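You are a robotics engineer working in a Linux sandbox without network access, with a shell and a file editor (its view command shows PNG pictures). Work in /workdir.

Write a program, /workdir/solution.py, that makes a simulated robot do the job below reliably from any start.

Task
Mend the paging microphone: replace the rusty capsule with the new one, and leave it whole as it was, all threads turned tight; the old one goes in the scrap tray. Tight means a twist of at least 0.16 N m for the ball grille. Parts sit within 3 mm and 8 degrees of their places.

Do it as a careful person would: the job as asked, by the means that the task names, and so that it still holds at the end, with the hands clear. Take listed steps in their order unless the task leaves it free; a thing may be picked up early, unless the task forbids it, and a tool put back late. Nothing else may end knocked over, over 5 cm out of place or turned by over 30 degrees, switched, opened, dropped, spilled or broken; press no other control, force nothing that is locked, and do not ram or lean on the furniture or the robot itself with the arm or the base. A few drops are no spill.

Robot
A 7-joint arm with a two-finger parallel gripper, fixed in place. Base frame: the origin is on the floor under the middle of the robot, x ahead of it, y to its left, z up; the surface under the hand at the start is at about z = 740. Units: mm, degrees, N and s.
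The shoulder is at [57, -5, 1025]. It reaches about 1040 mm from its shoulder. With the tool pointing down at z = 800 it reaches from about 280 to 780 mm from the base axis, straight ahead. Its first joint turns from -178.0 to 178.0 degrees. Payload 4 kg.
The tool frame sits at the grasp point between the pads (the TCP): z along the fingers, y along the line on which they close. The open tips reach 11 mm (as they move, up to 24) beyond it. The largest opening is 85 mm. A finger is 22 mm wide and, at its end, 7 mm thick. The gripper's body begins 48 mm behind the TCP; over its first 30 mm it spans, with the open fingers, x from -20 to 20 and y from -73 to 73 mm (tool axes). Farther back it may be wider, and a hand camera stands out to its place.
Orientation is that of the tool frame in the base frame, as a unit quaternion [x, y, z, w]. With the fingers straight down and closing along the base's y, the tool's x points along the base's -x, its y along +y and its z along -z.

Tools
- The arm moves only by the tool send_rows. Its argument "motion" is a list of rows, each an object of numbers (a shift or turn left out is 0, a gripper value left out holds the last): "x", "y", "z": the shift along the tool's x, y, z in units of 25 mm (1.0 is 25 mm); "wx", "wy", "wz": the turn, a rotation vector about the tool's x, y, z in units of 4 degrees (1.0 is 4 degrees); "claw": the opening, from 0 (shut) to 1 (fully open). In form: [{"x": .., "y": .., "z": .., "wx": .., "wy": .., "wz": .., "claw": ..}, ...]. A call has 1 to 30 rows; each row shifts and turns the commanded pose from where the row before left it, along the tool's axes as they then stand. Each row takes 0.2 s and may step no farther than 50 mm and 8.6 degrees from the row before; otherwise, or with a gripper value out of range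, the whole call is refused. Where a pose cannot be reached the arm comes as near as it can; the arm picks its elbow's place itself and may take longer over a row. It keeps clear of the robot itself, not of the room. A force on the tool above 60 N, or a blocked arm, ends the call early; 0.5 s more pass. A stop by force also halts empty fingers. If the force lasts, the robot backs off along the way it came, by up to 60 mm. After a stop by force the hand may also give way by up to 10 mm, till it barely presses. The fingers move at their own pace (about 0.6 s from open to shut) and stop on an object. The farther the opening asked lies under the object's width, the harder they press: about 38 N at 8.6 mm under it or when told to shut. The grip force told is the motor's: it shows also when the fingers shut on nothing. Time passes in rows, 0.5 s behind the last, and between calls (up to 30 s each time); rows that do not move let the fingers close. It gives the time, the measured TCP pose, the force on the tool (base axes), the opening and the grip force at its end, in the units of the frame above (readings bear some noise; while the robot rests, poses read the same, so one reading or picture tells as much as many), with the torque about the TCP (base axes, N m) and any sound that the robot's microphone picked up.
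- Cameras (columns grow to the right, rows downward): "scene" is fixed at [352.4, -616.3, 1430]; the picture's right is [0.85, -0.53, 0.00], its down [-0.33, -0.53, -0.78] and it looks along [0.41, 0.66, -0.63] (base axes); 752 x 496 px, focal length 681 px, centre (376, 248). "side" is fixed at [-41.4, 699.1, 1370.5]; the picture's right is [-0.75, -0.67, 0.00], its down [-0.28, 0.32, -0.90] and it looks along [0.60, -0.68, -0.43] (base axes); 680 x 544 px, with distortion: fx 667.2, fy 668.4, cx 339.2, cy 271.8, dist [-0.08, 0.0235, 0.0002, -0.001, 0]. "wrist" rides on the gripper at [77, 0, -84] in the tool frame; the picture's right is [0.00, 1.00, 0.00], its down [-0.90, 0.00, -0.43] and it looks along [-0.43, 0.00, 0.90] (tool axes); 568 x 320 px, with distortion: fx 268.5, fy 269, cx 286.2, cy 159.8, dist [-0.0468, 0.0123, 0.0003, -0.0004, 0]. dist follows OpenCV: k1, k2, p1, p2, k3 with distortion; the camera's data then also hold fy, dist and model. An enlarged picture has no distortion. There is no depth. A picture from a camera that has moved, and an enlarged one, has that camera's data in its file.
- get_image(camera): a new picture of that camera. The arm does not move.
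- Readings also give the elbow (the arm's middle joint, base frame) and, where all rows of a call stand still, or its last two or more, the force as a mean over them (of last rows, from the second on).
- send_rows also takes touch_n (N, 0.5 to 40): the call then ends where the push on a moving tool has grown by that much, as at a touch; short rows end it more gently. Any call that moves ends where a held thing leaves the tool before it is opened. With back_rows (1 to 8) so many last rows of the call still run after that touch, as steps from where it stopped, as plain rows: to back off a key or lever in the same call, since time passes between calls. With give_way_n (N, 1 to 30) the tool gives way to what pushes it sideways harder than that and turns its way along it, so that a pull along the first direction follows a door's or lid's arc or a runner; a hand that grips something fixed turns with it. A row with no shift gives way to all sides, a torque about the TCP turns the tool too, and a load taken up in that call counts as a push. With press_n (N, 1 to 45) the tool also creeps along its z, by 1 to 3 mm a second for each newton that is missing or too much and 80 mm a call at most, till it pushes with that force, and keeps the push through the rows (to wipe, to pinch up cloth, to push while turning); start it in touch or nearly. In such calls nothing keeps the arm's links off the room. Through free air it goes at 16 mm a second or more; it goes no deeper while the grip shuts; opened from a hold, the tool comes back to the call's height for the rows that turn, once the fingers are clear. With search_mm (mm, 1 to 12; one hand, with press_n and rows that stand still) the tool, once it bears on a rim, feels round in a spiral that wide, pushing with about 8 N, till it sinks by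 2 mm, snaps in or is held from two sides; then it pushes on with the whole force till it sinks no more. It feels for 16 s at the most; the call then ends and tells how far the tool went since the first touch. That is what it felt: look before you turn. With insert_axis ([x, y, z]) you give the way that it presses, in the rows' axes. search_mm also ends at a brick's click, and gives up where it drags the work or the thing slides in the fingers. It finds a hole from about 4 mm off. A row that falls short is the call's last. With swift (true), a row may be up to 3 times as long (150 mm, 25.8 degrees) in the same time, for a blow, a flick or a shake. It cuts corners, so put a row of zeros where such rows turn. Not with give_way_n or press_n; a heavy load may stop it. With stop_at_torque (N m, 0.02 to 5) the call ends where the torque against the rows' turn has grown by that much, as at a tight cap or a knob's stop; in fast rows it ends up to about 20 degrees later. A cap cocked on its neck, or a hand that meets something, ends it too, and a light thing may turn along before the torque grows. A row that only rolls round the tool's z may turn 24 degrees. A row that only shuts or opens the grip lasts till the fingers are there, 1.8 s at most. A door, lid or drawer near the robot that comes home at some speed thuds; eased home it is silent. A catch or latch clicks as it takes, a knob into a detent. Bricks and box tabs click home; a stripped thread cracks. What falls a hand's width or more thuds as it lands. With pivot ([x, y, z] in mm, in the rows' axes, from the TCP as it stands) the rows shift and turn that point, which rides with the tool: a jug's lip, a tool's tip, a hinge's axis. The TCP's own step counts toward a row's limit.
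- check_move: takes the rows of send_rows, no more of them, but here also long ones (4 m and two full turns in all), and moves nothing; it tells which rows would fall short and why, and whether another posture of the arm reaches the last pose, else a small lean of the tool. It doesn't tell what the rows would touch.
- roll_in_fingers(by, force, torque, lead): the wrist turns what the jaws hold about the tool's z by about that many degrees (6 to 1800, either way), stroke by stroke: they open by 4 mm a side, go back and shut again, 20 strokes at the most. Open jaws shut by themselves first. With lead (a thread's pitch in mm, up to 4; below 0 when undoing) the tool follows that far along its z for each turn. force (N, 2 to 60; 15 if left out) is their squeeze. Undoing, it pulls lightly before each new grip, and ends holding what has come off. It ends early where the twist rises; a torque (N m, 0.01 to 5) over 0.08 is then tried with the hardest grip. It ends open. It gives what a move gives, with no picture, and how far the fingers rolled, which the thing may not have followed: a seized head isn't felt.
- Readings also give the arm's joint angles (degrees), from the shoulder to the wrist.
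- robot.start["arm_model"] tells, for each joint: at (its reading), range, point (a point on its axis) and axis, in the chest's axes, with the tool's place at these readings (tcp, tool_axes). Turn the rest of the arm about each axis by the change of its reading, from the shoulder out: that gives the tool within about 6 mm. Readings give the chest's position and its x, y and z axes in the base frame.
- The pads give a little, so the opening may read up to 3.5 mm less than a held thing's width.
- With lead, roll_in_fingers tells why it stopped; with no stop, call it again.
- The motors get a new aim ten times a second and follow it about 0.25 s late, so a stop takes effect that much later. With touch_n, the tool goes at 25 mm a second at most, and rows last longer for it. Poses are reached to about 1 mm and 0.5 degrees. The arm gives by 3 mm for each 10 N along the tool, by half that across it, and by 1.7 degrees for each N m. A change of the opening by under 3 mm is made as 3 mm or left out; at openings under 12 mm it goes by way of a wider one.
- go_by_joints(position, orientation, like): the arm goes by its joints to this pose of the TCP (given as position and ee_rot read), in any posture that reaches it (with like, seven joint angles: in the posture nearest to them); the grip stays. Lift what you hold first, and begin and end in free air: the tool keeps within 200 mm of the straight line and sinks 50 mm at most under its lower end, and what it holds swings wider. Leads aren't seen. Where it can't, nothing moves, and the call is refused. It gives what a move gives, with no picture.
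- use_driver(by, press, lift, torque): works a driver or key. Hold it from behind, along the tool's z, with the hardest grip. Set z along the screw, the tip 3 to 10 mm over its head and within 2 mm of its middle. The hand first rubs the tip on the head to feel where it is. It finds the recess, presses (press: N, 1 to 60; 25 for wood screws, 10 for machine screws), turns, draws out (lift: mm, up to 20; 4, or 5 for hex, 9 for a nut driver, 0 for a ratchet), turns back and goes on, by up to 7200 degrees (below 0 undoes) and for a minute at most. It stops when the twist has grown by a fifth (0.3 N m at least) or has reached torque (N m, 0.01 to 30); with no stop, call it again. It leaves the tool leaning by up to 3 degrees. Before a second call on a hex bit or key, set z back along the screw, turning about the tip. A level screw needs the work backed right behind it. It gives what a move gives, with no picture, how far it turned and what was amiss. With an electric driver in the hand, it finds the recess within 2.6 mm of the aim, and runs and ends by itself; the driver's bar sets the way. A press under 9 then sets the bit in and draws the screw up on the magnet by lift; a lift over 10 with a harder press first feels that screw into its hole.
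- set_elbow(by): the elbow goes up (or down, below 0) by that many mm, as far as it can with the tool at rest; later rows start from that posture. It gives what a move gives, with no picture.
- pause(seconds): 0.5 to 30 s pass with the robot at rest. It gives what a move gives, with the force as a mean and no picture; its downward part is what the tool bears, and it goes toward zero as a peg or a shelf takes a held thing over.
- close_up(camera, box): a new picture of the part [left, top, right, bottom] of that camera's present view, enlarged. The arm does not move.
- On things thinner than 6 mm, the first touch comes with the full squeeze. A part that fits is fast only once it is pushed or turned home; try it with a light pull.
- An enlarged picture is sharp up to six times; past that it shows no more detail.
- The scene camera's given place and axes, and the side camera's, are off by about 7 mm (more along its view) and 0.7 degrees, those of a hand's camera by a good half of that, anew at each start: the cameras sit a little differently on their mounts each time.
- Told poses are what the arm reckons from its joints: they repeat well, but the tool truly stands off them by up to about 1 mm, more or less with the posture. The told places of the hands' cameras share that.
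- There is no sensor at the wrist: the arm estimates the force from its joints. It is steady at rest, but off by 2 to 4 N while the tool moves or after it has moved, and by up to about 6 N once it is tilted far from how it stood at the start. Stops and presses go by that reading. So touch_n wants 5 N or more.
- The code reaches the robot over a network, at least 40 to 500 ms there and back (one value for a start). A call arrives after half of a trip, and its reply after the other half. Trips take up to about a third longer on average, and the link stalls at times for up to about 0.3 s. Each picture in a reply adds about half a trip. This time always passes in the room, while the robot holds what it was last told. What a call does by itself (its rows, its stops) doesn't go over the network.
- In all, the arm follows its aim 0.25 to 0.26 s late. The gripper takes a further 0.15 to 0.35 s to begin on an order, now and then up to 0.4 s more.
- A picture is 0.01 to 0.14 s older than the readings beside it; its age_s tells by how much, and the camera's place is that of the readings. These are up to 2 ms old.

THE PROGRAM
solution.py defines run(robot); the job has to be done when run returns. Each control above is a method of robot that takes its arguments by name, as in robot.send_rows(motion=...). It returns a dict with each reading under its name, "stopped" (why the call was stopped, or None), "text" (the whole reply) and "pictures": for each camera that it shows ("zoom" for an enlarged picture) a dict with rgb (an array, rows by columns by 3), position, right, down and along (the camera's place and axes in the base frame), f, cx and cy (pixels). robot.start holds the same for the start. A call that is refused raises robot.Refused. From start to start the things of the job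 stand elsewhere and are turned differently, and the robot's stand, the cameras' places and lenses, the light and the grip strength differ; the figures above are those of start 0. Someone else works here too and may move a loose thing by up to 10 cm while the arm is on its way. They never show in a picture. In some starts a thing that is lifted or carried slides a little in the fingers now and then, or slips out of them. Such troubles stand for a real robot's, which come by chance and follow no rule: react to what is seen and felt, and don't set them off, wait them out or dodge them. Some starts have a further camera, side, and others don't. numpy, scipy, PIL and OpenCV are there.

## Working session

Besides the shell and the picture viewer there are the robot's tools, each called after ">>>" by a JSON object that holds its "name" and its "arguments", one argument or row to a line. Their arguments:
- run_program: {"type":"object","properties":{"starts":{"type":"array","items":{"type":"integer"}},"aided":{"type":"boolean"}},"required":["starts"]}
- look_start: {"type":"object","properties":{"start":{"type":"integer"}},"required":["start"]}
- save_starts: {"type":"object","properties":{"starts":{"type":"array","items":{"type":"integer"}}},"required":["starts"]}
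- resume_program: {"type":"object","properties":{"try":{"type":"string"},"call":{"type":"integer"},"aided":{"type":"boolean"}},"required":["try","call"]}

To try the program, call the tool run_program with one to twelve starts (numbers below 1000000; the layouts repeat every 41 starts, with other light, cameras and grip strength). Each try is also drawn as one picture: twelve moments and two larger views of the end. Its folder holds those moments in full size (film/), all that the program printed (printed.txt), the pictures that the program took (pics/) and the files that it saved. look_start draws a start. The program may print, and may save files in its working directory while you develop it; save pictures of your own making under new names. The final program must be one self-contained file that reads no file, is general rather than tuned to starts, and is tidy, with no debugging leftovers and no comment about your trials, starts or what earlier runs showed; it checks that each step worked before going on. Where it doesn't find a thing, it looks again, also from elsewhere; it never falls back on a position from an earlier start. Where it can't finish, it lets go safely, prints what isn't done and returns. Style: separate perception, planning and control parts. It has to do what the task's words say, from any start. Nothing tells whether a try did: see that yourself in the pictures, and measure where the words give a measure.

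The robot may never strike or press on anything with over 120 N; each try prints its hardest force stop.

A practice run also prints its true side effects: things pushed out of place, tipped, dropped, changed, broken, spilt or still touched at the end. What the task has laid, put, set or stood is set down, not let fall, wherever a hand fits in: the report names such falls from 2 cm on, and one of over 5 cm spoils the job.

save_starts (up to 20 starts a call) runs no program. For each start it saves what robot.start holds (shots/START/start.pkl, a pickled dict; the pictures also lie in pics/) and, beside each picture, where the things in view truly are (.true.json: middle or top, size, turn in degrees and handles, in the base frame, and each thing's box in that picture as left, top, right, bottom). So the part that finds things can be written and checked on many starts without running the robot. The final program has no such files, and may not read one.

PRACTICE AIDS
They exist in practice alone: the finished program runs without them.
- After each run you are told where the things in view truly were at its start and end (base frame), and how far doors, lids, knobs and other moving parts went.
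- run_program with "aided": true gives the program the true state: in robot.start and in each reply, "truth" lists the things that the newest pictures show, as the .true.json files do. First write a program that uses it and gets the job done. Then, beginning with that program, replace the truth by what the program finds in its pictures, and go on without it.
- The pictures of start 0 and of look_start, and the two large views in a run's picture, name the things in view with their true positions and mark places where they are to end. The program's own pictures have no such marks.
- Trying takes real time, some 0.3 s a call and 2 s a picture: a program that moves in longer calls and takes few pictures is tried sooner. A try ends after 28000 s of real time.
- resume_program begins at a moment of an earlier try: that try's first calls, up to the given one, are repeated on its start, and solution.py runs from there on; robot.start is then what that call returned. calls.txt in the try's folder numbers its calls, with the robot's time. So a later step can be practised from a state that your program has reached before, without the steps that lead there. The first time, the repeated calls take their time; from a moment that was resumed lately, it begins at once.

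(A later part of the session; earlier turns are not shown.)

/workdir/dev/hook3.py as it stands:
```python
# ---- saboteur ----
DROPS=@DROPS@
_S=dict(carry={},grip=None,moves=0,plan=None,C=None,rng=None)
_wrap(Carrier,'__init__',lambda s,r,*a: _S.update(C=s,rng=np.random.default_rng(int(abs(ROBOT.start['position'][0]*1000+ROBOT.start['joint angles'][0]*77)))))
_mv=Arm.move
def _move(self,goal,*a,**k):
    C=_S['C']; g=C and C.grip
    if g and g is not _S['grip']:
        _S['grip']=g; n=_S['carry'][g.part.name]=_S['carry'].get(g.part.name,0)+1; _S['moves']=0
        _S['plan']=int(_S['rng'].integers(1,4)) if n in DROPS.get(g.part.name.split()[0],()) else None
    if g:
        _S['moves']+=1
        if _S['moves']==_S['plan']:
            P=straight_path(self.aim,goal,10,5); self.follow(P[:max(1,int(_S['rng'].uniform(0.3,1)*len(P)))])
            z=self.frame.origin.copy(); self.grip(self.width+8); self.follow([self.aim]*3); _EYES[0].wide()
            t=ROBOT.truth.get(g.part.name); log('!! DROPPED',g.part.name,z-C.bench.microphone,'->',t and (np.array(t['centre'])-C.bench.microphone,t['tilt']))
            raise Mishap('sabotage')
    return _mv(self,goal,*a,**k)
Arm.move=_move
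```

```bash
cd /workdir; dev/lg.sh 022 | cut -c1-230
```

```text
== 022_start102 >off 
   !! DROPPED ball grille [-72.8 64.4 184.1] -> (array([-161.7, 95. , 15. ]), 180) >off 
   !! DROPPED foam liner [-137.6 -120. 116.4] -> (array([-138.8, -121.2, 5. ]), 0) >off 
   !! DROPPED rusty capsule [ 0.1 -0.5 146.4] -> (array([ -0.9, -0.4, 107. ]), 0) >scrap # traycheck False [735. -70. 856.] 
   # examine rusty capsule [736. -70. 759.] -> None 
   # examine rusty capsule [ 599.1 -189.6 759. ] -> None 
   # examine rusty capsule [728. 47.9 759. ] -> None 
   # examine rusty capsule [714.2 47.5 759. ] -> None 
   # examine rusty capsule [714.7 47.8 759. ] -> [706.9 60.1 763. ] tilt93 h91 err[-30.1 130.1 -93. ] ttilt0 (sl90 le3 tw-74 ro0.02 op43) 
   !! MISHAP in look_again the rusty capsule has been moved >scrap # traycheck False [737. -70. 856.] 
   # examine rusty capsule [706.9 60.1 763. ] -> [708.8 64. 770.6] tilt102 h94 err[-28.2 134. -85.4] ttilt0 
   !! MISHAP in scrap the rusty capsule cannot be taken where it lies >scrap # traycheck False [737. -70. 856.] 
   # examine rusty capsule [708.8 64. 770.6] -> [713.6 54. 764.4] tilt95 h-3 err[-23.4 124. -91.6] ttilt0 (sl90 le11 tw-27 ro0.19 op43) 
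   # again rusty capsule [713.3 55. 764.4] tilt95 h-1 err[-23.7 125. -91.6] ttilt0 d [-0.3 1. 0. ] 
   !! MISHAP in scrap the fingers did not close on the rusty capsule >scrap # traycheck False [737. -70. 856.] 
   # examine rusty capsule [713.6 54. 764.4] -> [714.1 71.2 766.9] tilt90 h67 err[-22.9 141.2 -89.1] ttilt0 (sl90 le0 tw81 ro0.00 op43) 
   !! MISHAP in look_again the rusty capsule has been moved >scrap # traycheck False [737. -70. 856.] 
   # examine rusty capsule [714.1 71.2 766.9] -> [717.3 63. 766. ] tilt97 h-27 err[-19.7 133. -90. ] ttilt0 (sl90 le7 tw-52 ro0.04 op43) 
   # again rusty capsule [718.3 62.2 766. ] tilt97 h-25 err[-18.7 132.2 -90. ] ttilt0 d [ 0.9 -0.8 0. ] 
   !! MISHAP in scrap the fingers did not close on the rusty capsule >scrap # traycheck False [737. -70. 856.] 
   # examine rusty capsule [717.3 63. 766. ] -> [724.8 77. 763. ] tilt91 h44 err[-12.2 147. -93. ] ttilt0 (sl90 le1 tw57 ro0.00 op43) 
   # again rusty capsule [724. 76.8 763. ] tilt91 h44 err[-13. 146.8 -93. ] ttilt0 d [-0.7 -0.3 0. ] 
   !! MISHAP in scrap the fingers did not close on the rusty capsule >scrap # traycheck False [737. -70. 856.] 
   # examine rusty capsule [724.8 77. 763. ] -> None 
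   # examine rusty capsule [ 598.9 -187.8 759. ] -> None 
   # examine rusty capsule [728.5 69.8 759. ] -> None 
   # examine rusty capsule [569.5 40.8 759. ] -> None 
   # examine rusty capsule [ 597.6 -190.2 759. ] -> None 
   # examine rusty capsule [658.7 10.4 759. ] -> None 
   # examine rusty capsule [ 658.6 -252.5 759. ] -> None 
   # examine rusty capsule [ 598.4 -190.4 759. ] -> None 
   # examine rusty capsule [658.8 -53.1 759. ] -> None 
   # examine rusty capsule [ 658.8 -205.1 759. ] -> None 
   # examine rusty capsule [ 659.2 -278.5 759. ] -> None 
   !! MISHAP in scrap the rusty capsule is nowhere to be seen >scrap # traycheck False [737. -70. 856.] 
   # examine rusty capsule [773.7 39.4 759. ] -> None 
   # examine rusty capsule [732.4 79.6 759. ] -> None 
   # examine rusty capsule [ 597.5 -190. 759. ] -> None 
   # examine rusty capsule [ 658.6 -249.3 759. ] -> None 
   # examine rusty capsule [ 598.2 -190.6 759. ] -> None 
   # examine rusty capsule [ 659.3 -278. 759. ] -> None 
   # examine rusty capsule [815. 76.2 759. ] -> None 
   # examine rusty capsule [ 600.9 -170.6 759. ] -> None 
   # examine rusty capsule [730.3 68.2 759. ] -> None 
   !! MISHAP in scrap the rusty capsule is nowhere to be seen >scrap # traycheck False [737. -70. 856.] (sl90 le3 tw-33 ro0.00 op34) 
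   !! MISHAP in scrap the fingers did not close on the rusty capsule | mic 737. -70. 797. -92.0
== 022_start62 >off 
   !! DROPPED ball grille [-137.8 122. 62.3] -> (array([-138.8, 120.9, 15. ]), 0) >off 
   !! DROPPED foam liner [-137.7 -118.5 98.1] -> (array([-143.5, -121.6, 5. ]), 0) >off 
   !! DROPPED rusty capsule [ -0.5 -1.2 156.8] -> (array([ 1.5, -0.2, 107. ]), 0) >scrap # traycheck False [ 635. -219. 856.] 
   # examine rusty capsule [ 633.3 -219.7 759. ] -> None 
   # examine rusty capsule [ 489. -337.8 759. ] -> None 
   # examine rusty capsule [ 489.1 -337.3 759. ] -> None 
   # examine rusty capsule [ 488.4 -338.3 759. ] -> None 
   # examine rusty capsule [ 556.9 -295.6 759. ] -> None 
   # examine rusty capsule [ 557.3 -131.4 759. ] -> None 
   # examine rusty capsule [ 488.7 -337.5 759. ] -> None 
   # examine rusty capsule [679.4 -75.2 759. ] -> None 
   # examine rusty capsule [ 556.9 -144.2 759. ] -> [610.3 -96.8 760.4] tilt95 h-2 err[-24.7 123.2 -95.6] ttilt0 (sl90 le5 tw8 ro0.00 op34) 
   # again rusty capsule [608.3 -94.6 760.4] tilt95 h-1 err[-26.7 125.4 -95.6] ttilt0 d [-2. 2.3 0. ] 
   !! MISHAP in scrap the fingers did not close on the rusty capsule >scrap # traycheck False [ 635. -220. 856.] 
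   # examine rusty capsule [610.3 -96.8 760.4] -> [606. -80.7 765.3] tilt102 h93 err[-29. 139.3 -90.7] ttilt0 (sl90 le12 tw-59 ro0.07 op43) 
   # again rusty capsule [606.1 -80. 765.3] tilt102 h92 err[-28.9 140. -90.7] ttilt0 d [0.1 0.7 0. ] 
   !! MISHAP in scrap the fingers did not close on the rusty capsule >scrap # traycheck False [ 635. -220. 856.] 
   # examine rusty capsule [606. -80.7 765.3] -> None 
   # examine rusty capsule [ 488.8 -336.2 759. ] -> None 
   # examine rusty capsule [619.2 -84.3 759. ] -> None 
   # examine rusty capsule [ 489.4 -338. 759. ] -> None 
   # examine rusty capsule [ 488.2 -338. 759. ] -> None 
   # examine rusty capsule [ 556.7 -300.6 759. ] -> None (sl90 le0 tw-59 ro0.00 op34) 
   !! MISHAP in scrap the fingers did not close on the rusty capsule >scrap # traycheck False [ 635. -220. 856.] 
   # examine rusty capsule [610.5 -78.7 759. ] -> None 
   # examine rusty capsule [ 489. -336.3 759. ] -> None 
   # examine rusty capsule [625.4 -81.1 759. ] -> [619.8 -72.4 767.8] tilt91 h114 err[-15.2 147.6 -88.2] ttilt0 (sl90 le1 tw-39 ro0.01 op43) 
   !! MISHAP in look_again the rusty capsule has been moved >scrap # traycheck False [ 635. -220. 856.] 
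   # examine rusty capsule [619.8 -72.4 767.8] -> None 
   # examine rusty capsule [ 489. -336.1 759. ] -> None 
   # examine rusty capsule [626.3 -80.5 759. ] -> [619.6 -72.4 767.4] tilt90 h114 err[-15.4 147.6 -88.6] ttilt0 (sl90 le0 tw-39 ro0.00 op43) 
   !! MISHAP in look_again the rusty capsule has been moved >scrap # traycheck False [ 635. -220. 856.] 
   # examine rusty capsule [619.6 -72.4 767.4] -> None 
   # examine rusty capsule [ 488.5 -336. 759. ] -> None 
   # examine rusty capsule [626.2 -80.7 759. ] -> None 
   # examine rusty capsule [ 489.1 -338. 759. ] -> None 
   # examine rusty capsule [ 488.6 -338. 759. ] -> None 
   # examine rusty capsule [ 557.1 -298.5 759. ] -> None 
   # examine rusty capsule [ 557.1 -347.4 759. ] -> None 
   # examine rusty capsule [ 488.7 -337.6 759. ] -> None 
   # examine rusty capsule [ 315.7 -400.2 759. ] -> None 
   # examine rusty capsule [ 557. -141.4 759. ] -> None 
   # examine rusty capsule [ 557. -218.6 759. ] -> None 
   # examine rusty capsule [ 488.3 -341. 759. ] -> None 
   # examine rusty capsule [ 489.8 -327.2 759. ] -> None 
   !! MISHAP in scrap the rusty capsule is nowhere to be seen >scrap # traycheck False [ 635. -220. 856.] 
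   # examine rusty capsule [ 488.2 -338.4 759. ] -> None 
   # examine rusty capsule [ 556.9 -306.9 759. ] -> None 
   # examine rusty capsule [ 557.2 -154.7 759. ] -> None 
   # examine rusty capsule [ 488.7 -337.9 759. ] -> None 
   # examine rusty capsule [ 315.6 -364.6 759. ] -> None 
   # examine rusty capsule [ 556.8 -134.4 759. ] -> None 
   # examine rusty capsule [ 488.6 -341.4 759. ] -> None 
   # examine rusty capsule [ 490.1 -326.9 759. ] -> None 
   # examine rusty capsule [655.9 22.9 759. ] -> None 
   !! MISHAP in scrap the rusty capsule is nowhere to be seen >scrap # traycheck False [ 635. -220. 856.] 
   # examine rusty capsule [ 488.3 -338.5 759. ] -> None 
   # examine rusty capsule [ 556.9 -281.4 759. ] -> None 
   # examine rusty capsule [ 557.3 -125.8 759. ] -> None 
   # examine rusty capsule [ 488.5 -338. 759. ] -> None 
   # examine rusty capsule [ 315.7 -390.3 759. ] -> None 
   # examine rusty capsule [ 556.9 -136. 759. ] -> None 
   # examine rusty capsule [ 556.9 -235.3 759. ] -> None 
   # examine rusty capsule [ 489.3 -341.3 759. ] -> None 
   # examine rusty capsule [ 490.3 -326.2 759. ] -> None 
   !! MISHAP in scrap the rusty capsule is nowhere to be seen >scrap # traycheck False [ 635. -220. 856.] | mic  635. -220.  797. -90.0
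== 022_start63 >off 
   !! DROPPED ball grille [ -0.2 -0.4 187.5] -> (array([ 0.4, 0.3, 117. ]), 0) >off 
   !! MISHAP in take_off stopped in row 7: the held thing left the tool; the commanded pose is now the measured one >off 
   !! DROPPED foam liner [-133.7 121.4 116.6] -> (array([-132.1, 124.9, 5. ]), 0) >off 
   !! DROPPED rusty capsule [-26.8 170. 181.7] -> (array([ -4.1, 135.7, 14. ]), 90) >scrap >capsule 
   !! MISHAP in find_microphone stopped in row 1: the held thing left the tool; the commanded pose is now the measured one >capsule (sl60 le29 tw-90 ro0.00 op34) >press >foam LT >grille 
   # examine ball grille [ 541.5 -133. 775. ] -> None 
   # examine ball grille [521.3 -3.3 775. ] -> None 
   # examine ball grille [571. -46.7 775. ] -> None 
   # examine ball grille [ 549.2 -185.3 775. ] -> None 
   # examine ball grille [517.1 13.5 775. ] -> None 
   # examine ball grille [616.1 48.8 775. ] -> None 
   # examine ball grille [580. -33.6 775. ] -> None 
   # examine ball grille [518.5 32.1 775. ] -> None 
   !! MISHAP in fit_grille the ball grille is nowhere to be seen >grille 
   # examine ball grille [573.9 -45.4 775. ] -> None 
   # examine ball grille [ 558.1 -192. 775. ] -> None 
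   # examine ball grille [ 556.1 -192.6 775. ] -> None 
   # examine ball grille [516.9 0.6 775. ] -> None 
   # examine ball grille [579.2 -29.1 775. ] -> None 
   # examine ball grille [518.6 32.2 775. ] -> None 
   !! MISHAP in fit_grille the ball grille is nowhere to be seen >grille 
   # examine ball grille [573.4 -46.1 775. ] -> None 
   # examine ball grille [ 563.1 -199.5 775. ] -> None 
   # examine ball grille [516.4 1.7 775. ] -> None 
   # examine ball grille [580.7 -35.7 775. ] -> None 
   # examine ball grille [518.8 34.8 775. ] -> None 
   # examine ball grille [ 561.2 -204.6 775. ] -> None 
   !! MISHAP in fit_grille the ball grille is nowhere to be seen >grille 
   # examine ball grille [577.1 -54.6 775. ] -> None 
   # examine ball grille [ 564.5 -197.8 775. ] -> None 
   # examine ball grille [ 562.7 -199.2 775. ] -> None 
   # examine ball grille [516.9 16.1 775. ] -> None 
   # examine ball grille [519.1 32.8 775. ] -> None 
   # examine ball grille [581.1 -33.3 775. ] -> None 
   !! MISHAP in fit_grille the ball grille is nowhere to be seen | mic  582. -169.  797. -46.0
== 022_start64 >off 
   !! DROPPED ball grille [-137.6 120.9 61.2] -> (array([-190.7, 138.2, 16. ]), 109) >off 
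   !! DROPPED foam liner [-88.2 -75.8 171.8] -> (array([-131.1, -63.5, 5. ]), 0) >off 
   !! DROPPED rusty capsule [ 0.5 -0.2 146.5] -> (array([ -2.4, -1.5, 107. ]), 0) >scrap # traycheck False [535. -69. 856.] 
   # examine rusty capsule [538.2 -69.1 759. ] -> None 
   !! MISHAP in scrap stopped in row 3: the held thing left the tool; the commanded pose is now the measured one >scrap # traycheck False [535. -70. 856.] 
   # examine rusty capsule [540.9 155.8 759. ] -> None 
   # examine rusty capsule [ 407.1 -129.7 759. ] -> None 
   # examine rusty capsule [ 409. -130.8 759. ] -> None 
   # examine rusty capsule [464.6 -88.2 759. ] -> None 
   # examine rusty capsule [ 464.4 -144.8 759. ] -> None 
   # examine rusty capsule [462.5 9.5 759. ] -> None 
   # examine rusty capsule [462.4 -38.1 759. ] -> None 
   # examine rusty capsule [ 459.5 -280.9 759. ] -> None 
   # examine rusty capsule [ 539.8 -217.2 759. ] -> None 
   # examine rusty capsule [542.2 46.2 759. ] -> None 
   # examine rusty capsule [ 462.4 -234.3 759. ] -> None 
   # examine rusty capsule [ 540.5 -222.8 759. ] -> None 
   # examine rusty capsule [578.6 92.5 759. ] -> None 
   !! MISHAP in scrap the rusty capsule cannot be taken where it lies >scrap # traycheck False [535. -70. 856.] 
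   # examine rusty capsule [516.9 58.3 769.5] -> None 
   # examine rusty capsule [ 409.5 -127.5 759. ] -> None 
   # examine rusty capsule [541.1 154.3 759. ] -> None 
   # examine rusty capsule [ 407.9 -131.1 759. ] -> None 
   # examine rusty capsule [ 409.1 -130.7 759. ] -> None 
   # examine rusty capsule [464.7 -84.1 759. ] -> None 
   # examine rusty capsule [ 464.6 -148.9 759. ] -> None 
   # examine rusty capsule [462.6 15.9 759. ] -> None 
   # examine rusty capsule [462.5 -38.8 759. ] -> None 
   # examine rusty capsule [ 459.6 -280.4 759. ] -> None 
   # examine rusty capsule [ 539.4 -216.5 759. ] -> None 
   # examine rusty capsule [537.7 46. 759. ] -> None 
   # examine rusty capsule [ 407.7 -125.4 759. ] -> None 
   !! MISHAP in scrap the rusty capsule is nowhere to be seen >scrap # traycheck False [535. -70. 856.] 
   # examine rusty capsule [530.6 48.6 759. ] -> None 
   # examine rusty capsule [473.9 113.5 759. ] -> None 
   # examine rusty capsule [542.1 155.1 759. ] -> None 
   # examine rusty capsule [ 408.4 -130.8 759. ] -> None 
   # examine rusty capsule [464.6 -87.5 759. ] -> None 
   # examine rusty capsule [462.5 -29.8 759. ] -> None 
   # examine rusty capsule [462.5 16.9 759. ] -> None 
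   # examine rusty capsule [ 459.6 -280. 759. ] -> None 
   # examine rusty capsule [ 539.4 -215.4 759. ] -> None 
   # examine rusty capsule [536.3 46.7 759. ] -> None 
   # examine rusty capsule [ 462.1 -219.4 759. ] -> None 
   # examine rusty capsule [ 557.5 -310.6 759. ] -> None 
   # examine rusty capsule [ 407.6 -125. 759. ] -> None 
   !! MISHAP in scrap the rusty capsule is nowhere to be seen >scrap # traycheck False [535. -70. 856.] 
   # examine rusty capsule [541.4 154.1 759. ] -> None 
   # examine rusty capsule [ 407.9 -131.4 759. ] -> None 
   # examine rusty capsule [ 408.9 -131.1 759. ] -> None 
   # examine rusty capsule [464.5 -78.3 759. ] -> None (sl90 le13 tw107 ro0.11 op43) 
   !! MISHAP in look_again the rusty capsule has been moved >scrap # traycheck False [535. -70. 856.] 
   # examine rusty capsule [508.5 61.6 760. ] -> [509.9 65.2 769.2] tilt92 h90 err[-25.1 135.2 -86.8] ttilt0 (sl90E le10 tw-63 ro0.16 op48) 
   # again rusty capsule [510.2 65.1 769.2] tilt92 h91 err[-24.8 135.1 -86.8] ttilt0 d [ 0.2 -0.1 0. ] 
   !! MISHAP in scrap the fingers did not close on the rusty capsule >scrap # traycheck False [535. -70. 856.] 
   # examine rusty capsule [509.9 65.2 769.2] -> None 
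   # examine rusty capsule [ 409.6 -127.7 759. ] -> None 
   # examine rusty capsule [527. 65.6 759. ] -> None 
   # examine rusty capsule [349.9 58.9 759. ] -> None | mic 535. -70. 797. -90.0
== 022_start65 >off 
   !! DROPPED ball grille [-89.3 81. 179.6] -> (array([-1687.2, 82.9, -700. ]), 45) >off 
   !! DROPPED foam liner [-136.9 -118.1 61.7] -> (array([-142.4, -120.2, 5. ]), 0) >off 
   !! DROPPED rusty capsule [-28.8 176.7 181.6] -> (array([-18.4, 176. , 19. ]), 40) >scrap >capsule (sl90E le10 tw-39 ro0.01 op45) >capsule (sl75 le14 tw-71 ro0.00 op34) >press >foam LT >grille 
   # examine ball grille [ 495. -189.1 775. ] -> None 
   # examine ball grille [517.8 -92.8 775. ] -> None 
   # examine ball grille [ 573.8 -267.2 775. ] -> None 
   # examine ball grille [569.9 -97.1 775. ] -> None 
   # examine ball grille [515.8 -91.5 775. ] -> None 
   # examine ball grille [519.2 -67.2 775. ] -> None 
   !! MISHAP in fit_grille the ball grille is nowhere to be seen >grille 
   # examine ball grille [ 515.1 -103.6 775. ] -> None 
   # examine ball grille [515.9 -98.9 775. ] -> None 
   # examine ball grille [ 572. -171.6 775. ] -> None 
   # examine ball grille [519.1 -67.3 775. ] -> None 
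   !! MISHAP in fit_grille the ball grille is nowhere to be seen >grille 
   # examine ball grille [ 515.4 -103.1 775. ] -> None 
   # examine ball grille [515.8 -98.6 775. ] -> None 
   # examine ball grille [519.2 -67.2 775. ] -> None 
   !! MISHAP in fit_grille the ball grille is nowhere to be seen >grille 
   # examine ball grille [ 551.2 -271.8 775. ] -> None 
   # examine ball grille [ 527.3 -118.2 775. ] -> None 
   # examine ball grille [515.8 -82.9 775. ] -> None 
   # examine ball grille [519.1 -66.2 775. ] -> None 
   !! MISHAP in fit_grille the ball grille is nowhere to be seen | mic  585. -269.  797. -89.0
== 022_start68 >off 
   !! DROPPED ball grille [-120.1 107. 176.5] -> (array([-120.8, 101.8, 15. ]), 0) >off 
   !! DROPPED foam liner [ -0.8 0.1 163. ] -> (array([ -1.3, -1.2, 111. ]), 0) >off >off 
   !! DROPPED rusty capsule [-34. 91.5 212.8] -> (array([-5.1, 85.7, 10. ]), 90) >scrap # traycheck False [681. -33. 759.] (sl90E le3 tw79 ro0.05 op45) >scrap >capsule (sl50 le40 tw35 ro0.00 op34) >press >foam LT >grille low5.6 T0
== 022_start69 >off 
   !! DROPPED ball grille [-80.9 71. 183.2] -> (array([-172.9, 319.1, 15. ]), 143) >off 
   !! DROPPED foam liner [-137.8 -118.8 107.6] -> (array([-137.3, -117. , 5. ]), 0) >off 
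   !! DROPPED rusty capsule [ -6. 168.1 128.4] -> (array([ 29.4, 142.6, 14. ]), 90) >scrap >capsule (sl40 le50 tw-49 ro0.00 op34) >press >foam LT >grille 
   # examine ball grille [604.4 2. 775. ] -> None 
   # inhand ball grille [0.1 0. 4.4] [-0. -0. -1.] slide [-1.5 0.3 1.3] tilt 0 143 low34.3 
   !! MISHAP in fit_grille the ball grille did not slide over the foam liner 
   # inhand ball grille [0.1 0. 4.4] [-0. -0. -1.] slide [-2. 0.4 0. ] tilt 0 143 >grille 
   # inhand ball grille [0.2 0. 4. ] [-0. -0. -1.] slide [-0.4 0.4 0.4] tilt 0 143 low32.0 
   !! MISHAP in fit_grille the ball grille did not slide over the foam liner 
   # inhand ball grille [0.2 0. 4. ] [-0. -0. -1.] slide [-3.7 0. -4.5] tilt 0 152 low-4.4 >grille 
   # inhand ball grille [0.1 0. 4.1] [-0. -0. -1.] slide [-1. 0. 1.] tilt 0 143 low32.9 
   !! MISHAP in fit_grille the ball grille did not slide over the foam liner 
   # inhand ball grille [0.1 0. 4.1] [-0. -0. -1.] slide [-0.2 0.8 -2.1] tilt 0 146 >grille 
   # inhand ball grille [ 0.6 -0. 4.1] [-0. -0. -1.] slide [-0.7 -0. 0.8] tilt 0 142 low34.0 
   !! MISHAP in fit_grille the ball grille did not slide over the foam liner 
   # inhand ball grille [ 0.6 -0. 4.1] [-0. -0. -1.] slide [-0.8 -0.4 -3. ] tilt 0 141 low-3.4 | mic 685. -70. 797. -90.0
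== 022_start70 >off 
   !! DROPPED ball grille [-138.2 119.3 107.7] -> (array([-138.3, 119.3, 15. ]), 0) >off 
   !! DROPPED foam liner [-108. -94.7 171.4] -> (array([-127.9, -145.7, 11. ]), 35) >off 
   !! DROPPED rusty capsule [-50. 133.3 234.2] -> (array([-298.1, -463.4, -712. ]), 99) >scrap # traycheck False None 
   # examine rusty capsule [635.2 12.4 759. ] -> None 
   # examine rusty capsule [ 562. -252.9 759. ] -> None (sl90 le8 tw-74 ro0.05 op43) 
   !! MISHAP in scrap the fingers did not close on the rusty capsule >scrap # traycheck False None (sl90 le12 tw-56 ro0.07 op43) 
   !! MISHAP in look_again the rusty capsule has been moved >scrap # traycheck False None (sl90 le1 tw-74 ro0.00 op34) 
   !! MISHAP in scrap the fingers did not close on the rusty capsule >scrap # traycheck False None (sl90 le2 tw105 ro0.00 op34) 
   !! MISHAP in look_again the rusty capsule has been moved >scrap # traycheck False None 
   # examine rusty capsule [671.6 22.4 763. ] -> None 
   # examine rusty capsule [ 562.5 -252.3 759. ] -> None 
   # examine rusty capsule [ 697.4 -207.1 759. ] -> None 
   # examine rusty capsule [ 562.5 -254.2 759. ] -> None 
   # examine rusty capsule [528.7 -23.4 759. ] -> None 
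   # examine rusty capsule [ 560.7 -254.2 759. ] -> None 
   # examine rusty capsule [ 609.1 -343.1 759. ] -> None 
   # examine rusty capsule [ 561.4 -254.9 759. ] -> None 
   # examine rusty capsule [ 611.6 -126.9 759. ] -> None 
   # examine rusty capsule [668.1 15.3 759. ] -> None 
   # examine rusty capsule [ 609.5 -332.6 759. ] -> None (sl90 le10 tw-5 ro0.16 op43) 
   !! MISHAP in scrap the fingers did not close on the rusty capsule >scrap # traycheck False None (sl90 le20 tw-26 ro0.32 op43) 
   !! MISHAP in scrap the fingers did not close on the rusty capsule | mic  685. -120.  797. -90.0
== 022_start71 >off 
   !! DROPPED ball grille [-136.1 123.1 98.9] -> (array([-139.3, 110.7, 15. ]), 0) >off 
   !! DROPPED foam liner [-123.7 -105. 172.3] -> (array([-156.6, -145.4, 5. ]), 0) >off 
   !! DROPPED rusty capsule [ -6.7 170.1 128.5] -> (array([ 17.1, 152.7, 14. ]), 90) >scrap >capsule (sl110 le21 tw-64 ro0.00 op34) >capsule (sl75 le18 tw71 ro0.17 op34) 
   !! MISHAP in find_microphone stopped in row 1: the held thing left the tool; the commanded pose is now the measured one >capsule (sl40 le49 tw100 ro0.00 op34) >press >foam LT >grille low3.1 T0.02 T0.03 T0.21 T0.12 T0.33 | mic  
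== 022_start72 >off 
   !! DROPPED ball grille [-129. 112.9 173.3] -> (array([-100.4, 6.9, 15. ]), 142) >off 
   !! DROPPED foam liner [ -0.2 0.4 162. ] -> (array([ -1.7, 0.2, 111. ]), 0) >off >off 
   !! DROPPED rusty capsule [ 0.4 -0.8 155.9] -> (array([ -1.9, -0.2, 107. ]), 0) >scrap # traycheck False [ 685. -220. 856.] 
   # examine rusty capsule [ 687.3 -220.3 759. ] -> None 
   # examine rusty capsule [ 551.1 -338.9 759. ] -> None 
   # examine rusty capsule [ 700.6 -101.6 759. ] -> None 
   # examine rusty capsule [ 551.4 -338.9 759. ] -> None 
   # examine rusty capsule [ 550. -338. 759.] -> None 
   # examine rusty capsule [ 610.5 -308. 759. ] -> None 
   # examine rusty capsule [ 611.1 -371.1 759. ] -> None 
   # examine rusty capsule [ 549.1 -338.7 759. ] -> None (sl90 le5 tw8 ro0.00 op34) 
   !! MISHAP in scrap the fingers did not close on the rusty capsule >scrap # traycheck False [ 686. -220. 856.] 
   # examine rusty capsule [662.6 -97.4 759.9] -> [659.9 -77.6 770.4] tilt108 h-96 err[-26.1 142.4 -85.6] ttilt0 (sl90 le21 tw113 ro0.05 op43) 
   # again rusty capsule [659.4 -78. 770.4] tilt108 h-92 err[-26.6 142. -85.6] ttilt0 d [-0.5 -0.3 0. ] 
   !! MISHAP in scrap the fingers did not close on the rusty capsule >scrap # traycheck False [ 686. -220. 856.] 
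   # examine rusty capsule [659.9 -77.6 770.4] -> None 
   # examine rusty capsule [ 551.8 -337.2 759. ] -> None 
   # examine rusty capsule [676.3 -85.5 759. ] -> None 
   # examine rusty capsule [ 695.9 -258.6 759. ] -> None 
   # examine rusty capsule [ 551.7 -338.9 759. ] -> None 
   # examine rusty capsule [645.8 -25.2 759. ] -> None 
   # examine rusty capsule [ 549.8 -338.1 759. ] -> None 
   # examine rusty capsule [ 610.4 -308.5 759. ] -> None 
   # examine rusty capsule [ 611. -371.4 759. ] -> None 
   # examine rusty capsule [ 549.8 -339. 759. ] -> None 
   # examine rusty capsule [730.2 -62.4 759. ] -> None 
   # examine rusty capsule [ 609.7 -156.3 759. ] -> None 
   # examine rusty capsule [ 610.7 -302.2 759. ] -> None 
   # examine rusty capsule [ 549. -341. 759.] -> None 
   !! MISHAP in scrap the rusty capsule is nowhere to be seen >scrap # traycheck False [ 686. -221. 856.] 
   # examine rusty capsule [ 551.2 -339.2 759. ] -> None 
   # examine rusty capsule [ 550. -338.3 759. ] -> None 
   # examine rusty capsule [ 610.6 -318.2 759. ] -> None 
   # examine rusty capsule [ 611. -373.6 759. ] -> None 
   # examine rusty capsule [ 549.6 -339. 759. ] -> None 
   # examine rusty capsule [ 611.7 -166.8 759. ] -> None (sl90 le0 tw-67 ro0.00 op34) 
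   !! MISHAP in scrap the fingers did not close on the rusty capsule >scrap # traycheck False [ 686. -221. 856.] 
   # examine rusty capsule [665.7 -78.6 762.4] -> None 
   # examine rusty capsule [ 551.6 -336.8 759. ] -> None 
   # examine rusty capsule [682.2 -83.4 759. ] -> [674.6 -74.7 766.4] tilt93 h108 err[-11.4 146.3 -89.6] ttilt0 (sl90 le3 tw-46 ro0.02 op43) 
   !! MISHAP in look_again the rusty capsule has been moved >scrap # traycheck False [ 686. -221. 856.] 
   # examine rusty capsule [674.6 -74.7 766.4] -> [674.7 -74.6 765.9] tilt95 h108 err[-11.3 146.4 -90.1] ttilt0 (sl90 le5 tw-45 ro0.03 op43) 
   !! MISHAP in look_again the rusty capsule has been moved >scrap # traycheck False [ 686. -221. 856.] 
   # examine rusty capsule [674.7 -74.6 765.9] -> [674.5 -76. 763. ] tilt93 h108 err[-11.5 145. -93. ] ttilt0 (sl90 le3 tw-45 ro0.02 op43) 
   !! MISHAP in look_again the rusty capsule has been moved >scrap # traycheck False [ 686. -221. 856.] 
   # examine rusty capsule [674.5 -76. 763. ] -> None 
   # examine rusty capsule [ 551.9 -337.2 759. ] -> None 
   # examine rusty capsule [682.6 -83.1 759. ] -> None 
   # examine rusty capsule [ 551.2 -339.2 759. ] -> None 
   # examine rusty capsule [ 550. -338.2 759. ] -> None 
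   # examine rusty capsule [ 610.6 -308.1 759. ] -> None 
   # examine rusty capsule [ 611.2 -372.7 759. ] -> None 
   # examine rusty capsule [ 549.8 -338.6 759. ] -> None 
   # examine rusty capsule [ 611.6 -172.2 759. ] -> None 
   # examine rusty capsule [741.8 -56.6 759. ] -> None 
   # examine rusty capsule [ 609.8 -157.3 759. ] -> None 
   # examine rusty capsule [ 610.7 -270.6 759. ] -> None 
   # examine rusty capsule [ 553.4 -329.9 759. ] -> None 
   !! MISHAP in scrap the rusty capsule is nowhere to be seen >scrap # traycheck False [ 686. -221. 856.] 
   # examine rusty capsule [ 551.4 -339.3 759. ] -> None 
   # examine rusty capsule [ 550.4 -338.3 759. ] -> None 
   # examine rusty capsule [ 611.2 -324.8 759. ] -> None 
   !! MISHAP in scrap the rusty capsule cannot be taken where it lies >scrap # traycheck False [ 686. -221. 856.] 
   # examine rusty capsule [ 550.9 -339.7 739.6] -> None | mic  686. -221.  797. -91.0
```

```bash
cd /workdir && ls dev dev/src && wc -l dev/src/* && cat dev/build.sh dev/sab.sh dev/lg.sh
```

```text
dev:
build.sh
common.py
dv.py
e1.py
e10.py
e11.py
e12.py
e13.py
e14.py
e2.py
e3.py
e4.py
e5.py
e6.py
e7.py
e8.py
e9.py
ed.py
hook.py
hook2.py
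hook3.py
kin.py
lg.sh
lib0.py
lib1.py
m.png
m2.png
mm.py
mont.py
mounts.pkl
ov.py
p0.py
sab.sh
scene0.png
scene1.png
side0.png
side1.png
src
sub.py
summ.py
t1.py
t10.py
t11.py
t12.py
t13.py
t2.py
t3.py
t4.py
t5.py
t6.py
t7.py
t8.py
t9.py
wrist0.png
wrist1.png

dev/src:
10_head.py
20_camera.py
25_fit.py
30_things.py
35_bench.py
38_eyes.py
40_paths.py
42_hand.py
44_grasps.py
50_arm.py
60_carrier.py
62_scout.py
70_job.py
  107 dev/src/10_head.py
  128 dev/src/20_camera.py
  147 dev/src/25_fit.py
  220 dev/src/30_things.py
   72 dev/src/35_bench.py
   37 dev/src/38_eyes.py
   50 dev/src/40_paths.py
   90 dev/src/42_hand.py
  147 dev/src/44_grasps.py
  119 dev/src/50_arm.py
   77 dev/src/60_carrier.py
  139 dev/src/62_scout.py
  346 dev/src/70_job.py
 1679 total
#!/bin/bash
# build.sh [final | hook | experiment.py]
cd /workdir
case "$1" in
 final) cat dev/src/*.py > solution.py;;
 hook) cat dev/src/*.py dev/hook.py $(ls dev/hook2.py 2>/dev/null) > solution.py;;
 *) cat dev/src/*.py $1 dev/hook.py > solution.py;;
esac
python3 -m py_compile solution.py && wc -l solution.py
#!/bin/bash
cd /workdir; dev/build.sh hook; sed "s/@DROPS@/$1/" dev/hook3.py >> solution.py; sed -i "s/s.cap=900/s.cap=${2:-1100}/" solution.py; python3 -m py_compile solution.py
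#!/bin/bash
# lg.sh run-prefix : the unusual lines of each run
python3 - "$@" <<'PY'
import sys,glob,re
for d in sorted(glob.glob('/workdir/runs/'+sys.argv[1]+'*')):
    L=open(d+'/log.txt').read().split('\n'); out=[]
    for l in L:
        l=re.sub(r' q \[[^]]*\]','',l); l=re.sub(r'\s+',' ',l).strip()
        def nums(k): 
            m=re.search(k+r' ?\[([^]]*)\]',l); return m and [float(x) for x in m.group(1).replace(',',' ').split()]
        if l.startswith('## STEP'): out.append('>'+l.split()[2].replace('take_off','off').replace('fit_','').replace('_capsule','')); continue
        if 'sabotage' in l: continue
        if 'left the tool' in l and 'touch_n' in l: out.append('LT'); continue
        if l.startswith('!!') or re.search('crack',l): out.append('\n   '+l[:200]); continue
        if l.startswith('# plan') and 'sl0 le0' not in l: out.append('('+' '.join(l.split()[3:8])+')')
        if l.startswith('# twist'): out.append('T'+l.split()[2])
        if l.startswith('# lower') and abs(float(l.split()[2]))>3: out.append('low'+l.split()[2])
        if l.startswith(('# foamcheck','# traycheck')) and 'False' in l: out.append(l)
        if l.startswith('# inhand'):
            s=nums('slide'); t=l.split()[-2:]
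            if s and (max(map(abs,s))>2.6 or abs(float(t[0])-float(t[1]))>3.5): out.append('\n   '+l)
        if l.startswith(('# examine','# neck','# again')):
            e=nums('err')
            if e and max(map(abs,e))>2.6 or (l.startswith('# examine') and l.endswith('None')): out.append('\n   '+l)
    m=[l for l in L if l.startswith('# mic')]
    print('==',d.split('/')[-1],' '.join(out),'| mic',m and m[-1].split(']')[-2][2:]+m[-1].split(']')[-1])
PY
```

```bash
cd /workdir && cat dev/src/10_head* dev/src/20_camera* dev/src/25_fit*
```

```text
"""Mends the paging microphone: grille off, foam off, rusty capsule to the scrap tray,
new capsule in, foam on, grille screwed tight.

Lengths are in mm, angles in degrees, forces in N; places are in the base frame.
"""
import itertools
import re
from collections import Counter
from contextlib import suppress
from dataclasses import dataclass, field, replace
from functools import cache
from typing import Callable

import cv2
import numpy as np
from scipy.spatial.transform import Rotation

UP = np.array([0.0, 0.0, 1.0])


def unit(v):
    v = np.asarray(v, float)
    return v / np.maximum(np.linalg.norm(v, axis=-1, keepdims=True), 1e-9)


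def at_height(point, z):
    return np.array([point[0], point[1], z], float)


def level_distance(a, b):
    return float(np.hypot(a[0] - b[0], a[1] - b[1]))


def bearing(degrees):
    """The level unit vector at this angle from the base's x."""
    return np.array([np.cos(np.radians(degrees)), np.sin(np.radians(degrees)), 0.0])


def heading_of(v):
    return float(np.degrees(np.arctan2(v[1], v[0])))


def angle_between(a, b):
    return float(np.degrees(np.arccos(np.clip(unit(a) @ unit(b), -1, 1))))


def wrapped(degrees):
    return (degrees + 180) % 360 - 180


def rotation(vector):
    """The matrix of a rotation vector in degrees."""
    return Rotation.from_rotvec(np.asarray(vector, float), degrees=True).as_matrix()


def rotation_vector(matrix):
    return Rotation.from_matrix(matrix).as_rotvec(degrees=True)


def swing(a, b):
    """The shortest rotation that takes direction a to direction b."""
    return rotation(unit(np.cross(a, b)) * angle_between(a, b))


def frame_about(axis):
    """Axes (as columns) whose third one is the given axis."""
    first = unit(np.cross(axis, [0.0, 1.0, 0.0] if abs(axis[2]) > 0.7 else UP))
    return np.column_stack([first, np.cross(axis, first), axis])


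@dataclass(frozen=True)
class Pose:
    """Where a round part is: its middle, and its axis from its lower to its upper end."""
    centre: np.ndarray
    axis: np.ndarray = field(default_factory=UP.copy)

    @property
    def tilt(self):
        return angle_between(self.axis, UP)

    @property
    def frame(self):
        return Frame(self.centre, frame_about(self.axis))


@dataclass(frozen=True)
class Frame:
    """A pose of the tool: the TCP, and the tool's axes as columns."""
    origin: np.ndarray
    axes: np.ndarray

    def shifted(self, by):
        return Frame(self.origin + by, self.axes)

    def at_height(self, z):
        return Frame(at_height(self.origin, z), self.axes)

    def points(self, local):
        return local @ self.axes.T + self.origin

    def to_base(self, pose):
        return Pose(self.points(pose.centre), self.axes @ pose.axis)

    def to_tool(self, pose):
        return Pose((pose.centre - self.origin) @ self.axes, pose.axis @ self.axes)


# ======================================================================================
# Perception: pictures
# ======================================================================================

def fingertip_reach(width):
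    """How far the fingertips stand beyond the TCP at this opening."""
    return float(np.interp(width, [0, 20, 35, 50, 66, 85], [23.7, 23.5, 22.3, 20.2, 16.8, 11.0]))


def box_corners(xs, ys, zs):
    return np.array(list(itertools.product(xs, ys, zs)), float)


def sample(image, pixels):
    """Interpolated values of an image at a grid (rows, columns, 2) of pixel positions."""
    pixels = pixels.astype(np.float32)
    return cv2.remap(image, pixels[..., 0], pixels[..., 1], cv2.INTER_LINEAR, borderMode=cv2.BORDER_REPLICATE)


def morph(image, operation, pixels, form=cv2.MORPH_ELLIPSE):
    size = 2 * max(1, round(pixels / 2)) + 1
    return cv2.morphologyEx(image, operation, cv2.getStructuringElement(form, (size, size)))


class View:
    """A picture and its camera. The mount (shift and turn in the camera's axes) corrects its told pose."""

    def __init__(self, picture, mount=np.zeros(6)):
        self.rgb = cv2.GaussianBlur(picture['rgb'].astype(np.float32), (0, 0), 0.9)
        self.size = np.array(self.rgb.shape[1::-1])
        self.told = Frame(np.array(picture['position'], float),
                          np.column_stack([picture['right'], picture['down'], picture['along']]))
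        self.focal = np.array([picture['f'], picture.get('fy', picture['f'])])
        self.middle = np.array([picture['cx'], picture['cy']]) - 0.5
        self.distortion = picture.get('dist', (0.0, 0.0))
        self.remount(mount)
        self.open = np.ones(self.rgb.shape[:2], np.uint8)
        self._cues = {}

    def remount(self, mount):
        self.mount = mount
        self.origin = self.told.points(mount[:3])
        self.axes = self.told.axes @ rotation(mount[3:])

    def hide(self, points):
        """Marks what lies behind the hull of these points as not shown."""
        pixels = np.clip(self.project(points), -1e4, 1e4)
        cv2.fillConvexPoly(self.open, cv2.convexHull(pixels.astype(np.int32)), 0)

    def hide_fingers(self, hand, width):
        tip = fingertip_reach(width)
        inner = width / 2 - 1
        for side in (-1, 1):
            pad = box_corners((-13, 13), side * np.array([inner, inner + 11]), (tip + 2, tip - 39))
            back = box_corners((-13, 13), side * np.array([inner, inner + 19]), (tip - 3, tip - 39))
            links = box_corners((-21, 21), side * np.array([inner, inner + 26]), (tip - 33, -60))
            knuckle = box_corners((-21, 21), side * np.array([inner, 75]), (-42, -60))
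            self.hide(hand.points(np.vstack([pad, back])))
            self.hide(hand.points(np.vstack([links, knuckle])))

    def project(self, points):
        local = (points - self.origin) @ self.axes
        flat = local[..., :2] / np.maximum(local[..., 2:], 1e-3)
        r2 = np.minimum((flat * flat).sum(-1, keepdims=True), 2.5)
        return flat * (1 + self.distortion[0] * r2 + self.distortion[1] * r2 * r2) * self.focal + self.middle

    def point_at(self, pixel, z):
        """Where the ray through a pixel meets this height; far away if it does not."""
        flat = warped = (np.asarray(pixel) - self.middle) / self.focal
        for _ in range(5):
            r2 = flat @ flat
            flat = warped / (1 + self.distortion[0] * r2 + self.distortion[1] * r2 * r2)
        ray = self.axes @ np.append(flat, 1)
        return at_height(self.origin + ray * (z - self.origin[2]) / min(ray[2], -1e-3), z)

    def shows(self, pixels):
        """Which of these pixel positions lie in the picture and clear of the fingers."""
        inside = ((pixels > 2) & (pixels < self.size - 3)).all(-1)
        index = np.clip(pixels, 0, self.size - 1).astype(int)
        return inside & (self.open[index[..., 1], index[..., 0]] > 0)

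    def magnification(self, point):
        """Pixels for each mm at this point."""
        return self.focal[0] / np.linalg.norm(point - self.origin)

    def cue(self, measure, point):
        """A measure of colour or texture over the picture, for things about as far as the point."""
        if measure not in self._cues:
            self._cues[measure] = measure(self.rgb, self.magnification(point)).astype(np.float32)
        return self._cues[measure]


def darkness(rgb, _):
    grey = rgb[..., 1:].mean(-1)
    return -grey / (np.percentile(grey, 75) + 10)


def dullness(rgb, _):
    return -np.log(rgb.max(-1) + 12)


def whiteness(rgb, _):
    return np.log(rgb.min(-1) + 12)


def blueness(rgb, _):
    r, g, b = np.moveaxis(rgb, -1, 0)
    return (b - (r + g) / 2) / (b + (r + g) / 2 + 16)


def yellowness(rgb, _):
    r, g, b = np.moveaxis(rgb, -1, 0)
    return (np.minimum(r, 1.3 * g) - b) / (r + b + 16)


def redness(rgb, _):
    r, g, b = np.moveaxis(rgb, -1, 0)
    return (r - np.maximum(g, b)) / (r + np.maximum(g, b) + 16)


def speckle(rgb, magnification):
    """High on the wire mesh of the grille, low on plain faces and on single edges."""
    grey = np.log(rgb.mean(-1) + 12)
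    grain = max(4 * magnification, 5)
    rough = morph(grey, cv2.MORPH_CLOSE, grain) - morph(grey, cv2.MORPH_OPEN, grain)
    return np.minimum(morph(morph(rough, cv2.MORPH_CLOSE, 0.75 * grain), cv2.MORPH_OPEN, 1.5 * grain), 0.3)


# ======================================================================================
# Perception: fitting outlines
# ======================================================================================

def circle(radius, z, angles=np.linspace(0, 2 * np.pi, 72, endpoint=False)):
    return np.column_stack([radius * np.cos(angles), radius * np.sin(angles), np.full(len(angles), float(z))])


def revolved(*profile):
    """Points on a surface of revolution, given as (radius, height) pairs."""
    return np.vstack([circle(radius, z) for radius, z in profile])


@dataclass(frozen=True, eq=False)
class Solid:
    """The hull of some points, which a cue sets off from its surroundings by at least the contrast."""
    surface: np.ndarray
    measure: Callable
    contrast: float
    play: float = 0.4           # how closely its outline is expected to fit

    def outline(self, eye):
        """Points of the outline seen from the eye, and their outward normals; all in the solid's own axes."""
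        surface = self.surface
        seen = (surface - eye) @ frame_about(unit(-eye))
        hull = cv2.convexHull((seen[:, :2] / seen[:, 2:]).astype(np.float32), returnPoints=False).ravel()
        loop = np.append(hull, hull[0])
        run = np.append(0, np.cumsum(np.linalg.norm(np.diff(seen[loop, :2] / seen[loop, 2:], axis=0), axis=1)))
        even = np.linspace(0, run[-1], 100, endpoint=False)
        points = np.column_stack([np.interp(even, run, surface[loop, i]) for i in range(3)])
        normals = unit(np.cross(np.roll(points, -1, 0) - np.roll(points, 1, 0), points - eye))
        outward = np.sign(((points - surface.mean(0)) * normals).sum(1))
        return points, normals * outward[:, None]


@dataclass(frozen=True)
class Band:
    """A coloured band round a cylinder."""
    radius: float
    low: float
    high: float
    measure: Callable
    contrast: float
    play: float = 0.4

    def outline(self, eye):
        facing = np.arctan2(eye[1], eye[0])
        half = np.arccos(min(0.99, self.radius / max(np.hypot(eye[0], eye[1]), 1e-3)))
        angles = facing + np.linspace(-0.8, 0.8, 30) * half
        points, normals = [], []
        for z, sign in ((self.low, -1), (self.high, 1)):
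            points.append(circle(self.radius, z, angles))
            across = unit(np.cross(circle(1, 0, angles + np.pi / 2), points[-1] - eye))
            normals.append(across * np.sign(across[:, 2:]) * sign)
            normals.append(circle(1, 0, np.full(15, facing + sign * half)))
            points.append(normals[-1] * self.radius + np.outer(np.linspace(self.low + 1, self.high - 1, 15), UP))
        return np.vstack(points), np.vstack(normals)


@dataclass(frozen=True)
class Edges:
    """The edges found in one view near a shape's outline."""
    view: View
    points: np.ndarray
    pixels: np.ndarray
    normals: np.ndarray
    scale: float
    expected: int

    def misses(self, points):
        """How far (mm) these points lie outside the edges."""
        return ((self.view.project(points) - self.pixels) * self.normals).sum(1)


def find_edges(view, shape, frame, reach):
    """Looks up to `reach` mm to both sides of the outline for the strongest fall of the shape's cue."""
    points, normals = shape.outline((view.origin - frame.origin) @ frame.axes)
    points, normals = frame.points(points), normals @ frame.axes.T
    pixels = view.project(points)
    outward = view.project(points + 0.1 * normals) - pixels
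    scale = np.maximum(np.linalg.norm(outward, axis=1) / 0.1, 1e-3)
    outward = unit(outward)
    span, window = max(3, int(reach * np.median(scale))), max(2, round(0.4 * np.median(scale)))
    steps = np.arange(-span - window, span + window + 1)
    profiles = sample(view.cue(shape.measure, frame.origin), pixels[:, None] + outward[:, None] * steps[:, None])
    kernel = np.concatenate([np.ones(window), [0], -np.ones(window)])[None] / window
    fall = cv2.filter2D(profiles, -1, kernel)[:, window:-window]
    best = np.clip(fall.argmax(1), 1, 2 * span - 1)
    before, peak, after = (fall[np.arange(len(best)), best + k] for k in (-1, 0, 1))
    offset = best - span + np.clip(0.5 * (before - after) / np.minimum(before - 2 * peak + after, -1e-9), -1, 1)
    found = pixels + outward * offset[:, None]
    visible = view.shows(pixels)
    good = visible & view.shows(found) & (peak > shape.contrast)
    return Edges(view, points[good], found[good], (outward / scale[:, None])[good],
                 float(np.median(scale)), int(visible.sum()))


def support_at(views, shape, pose):
    """The share of the visible outline that lies on edges."""
    edges = [find_edges(view, shape, pose.frame, 3.75 * shape.play) for view in views]
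    met = sum(int((np.abs(e.misses(e.points)) < shape.play + 0.5 / e.scale).sum()) for e in edges)
    return met / max(sum(e.expected for e in edges), 25 * len(edges))


@dataclass(frozen=True)
class Fit:
    pose: Pose
    support: float
    mount: np.ndarray


def fit(views, shape, start, shift, turn=0.0, axes=np.eye(3), reach=5.0, remount=0.0):
    """Fits the pose of a shape to its edges in the views.

    `shift` and `turn` tell how far the pose may be from the start, along and about the given axes;
    `remount` tells the same for the camera's mount.
    """
    slack = np.concatenate([np.broadcast_to(shift, 3), np.broadcast_to(turn, 3), np.broadcast_to(remount, 6)])
    free = np.flatnonzero(slack)
    mount = views[0].mount
    state = np.zeros(12)

    def apply(change):
        if np.any(remount):
            for view in views:
                view.remount(mount + change[6:])
        return Pose(start.centre + axes @ change[:3], rotation(axes @ change[3:6]) @ start.axis)

    def misses(change):
        moved = apply(change)
        spin = swing(pose.axis, moved.axis)
        return np.concatenate([e.misses((e.points - pose.centre) @ spin.T + moved.centre) for e in edges])

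    for span in np.geomspace(reach, 3 * shape.play, 5):
        pose = apply(state)
        edges = [find_edges(view, shape, pose.frame, span) for view in views]
        slopes = np.column_stack([(misses(state + 0.05 * np.eye(12)[i]) - misses(state)) / 0.05
                                  for i in free])
        for tolerance in np.geomspace(span, span / 4, 4):
            miss = misses(state)
            weights = 1 / (1 + (miss / tolerance) ** 2) ** 2
            stiffness = slopes.T @ (slopes * weights[:, None]) + np.diag(slack[free] ** -2.0)
            state[free] -= np.linalg.solve(stiffness, slopes.T @ (weights * miss) + state[free] / slack[free] ** 2)
    pose = apply(state)
    return Fit(pose, support_at(views, shape, pose), mount + state[6:])
```

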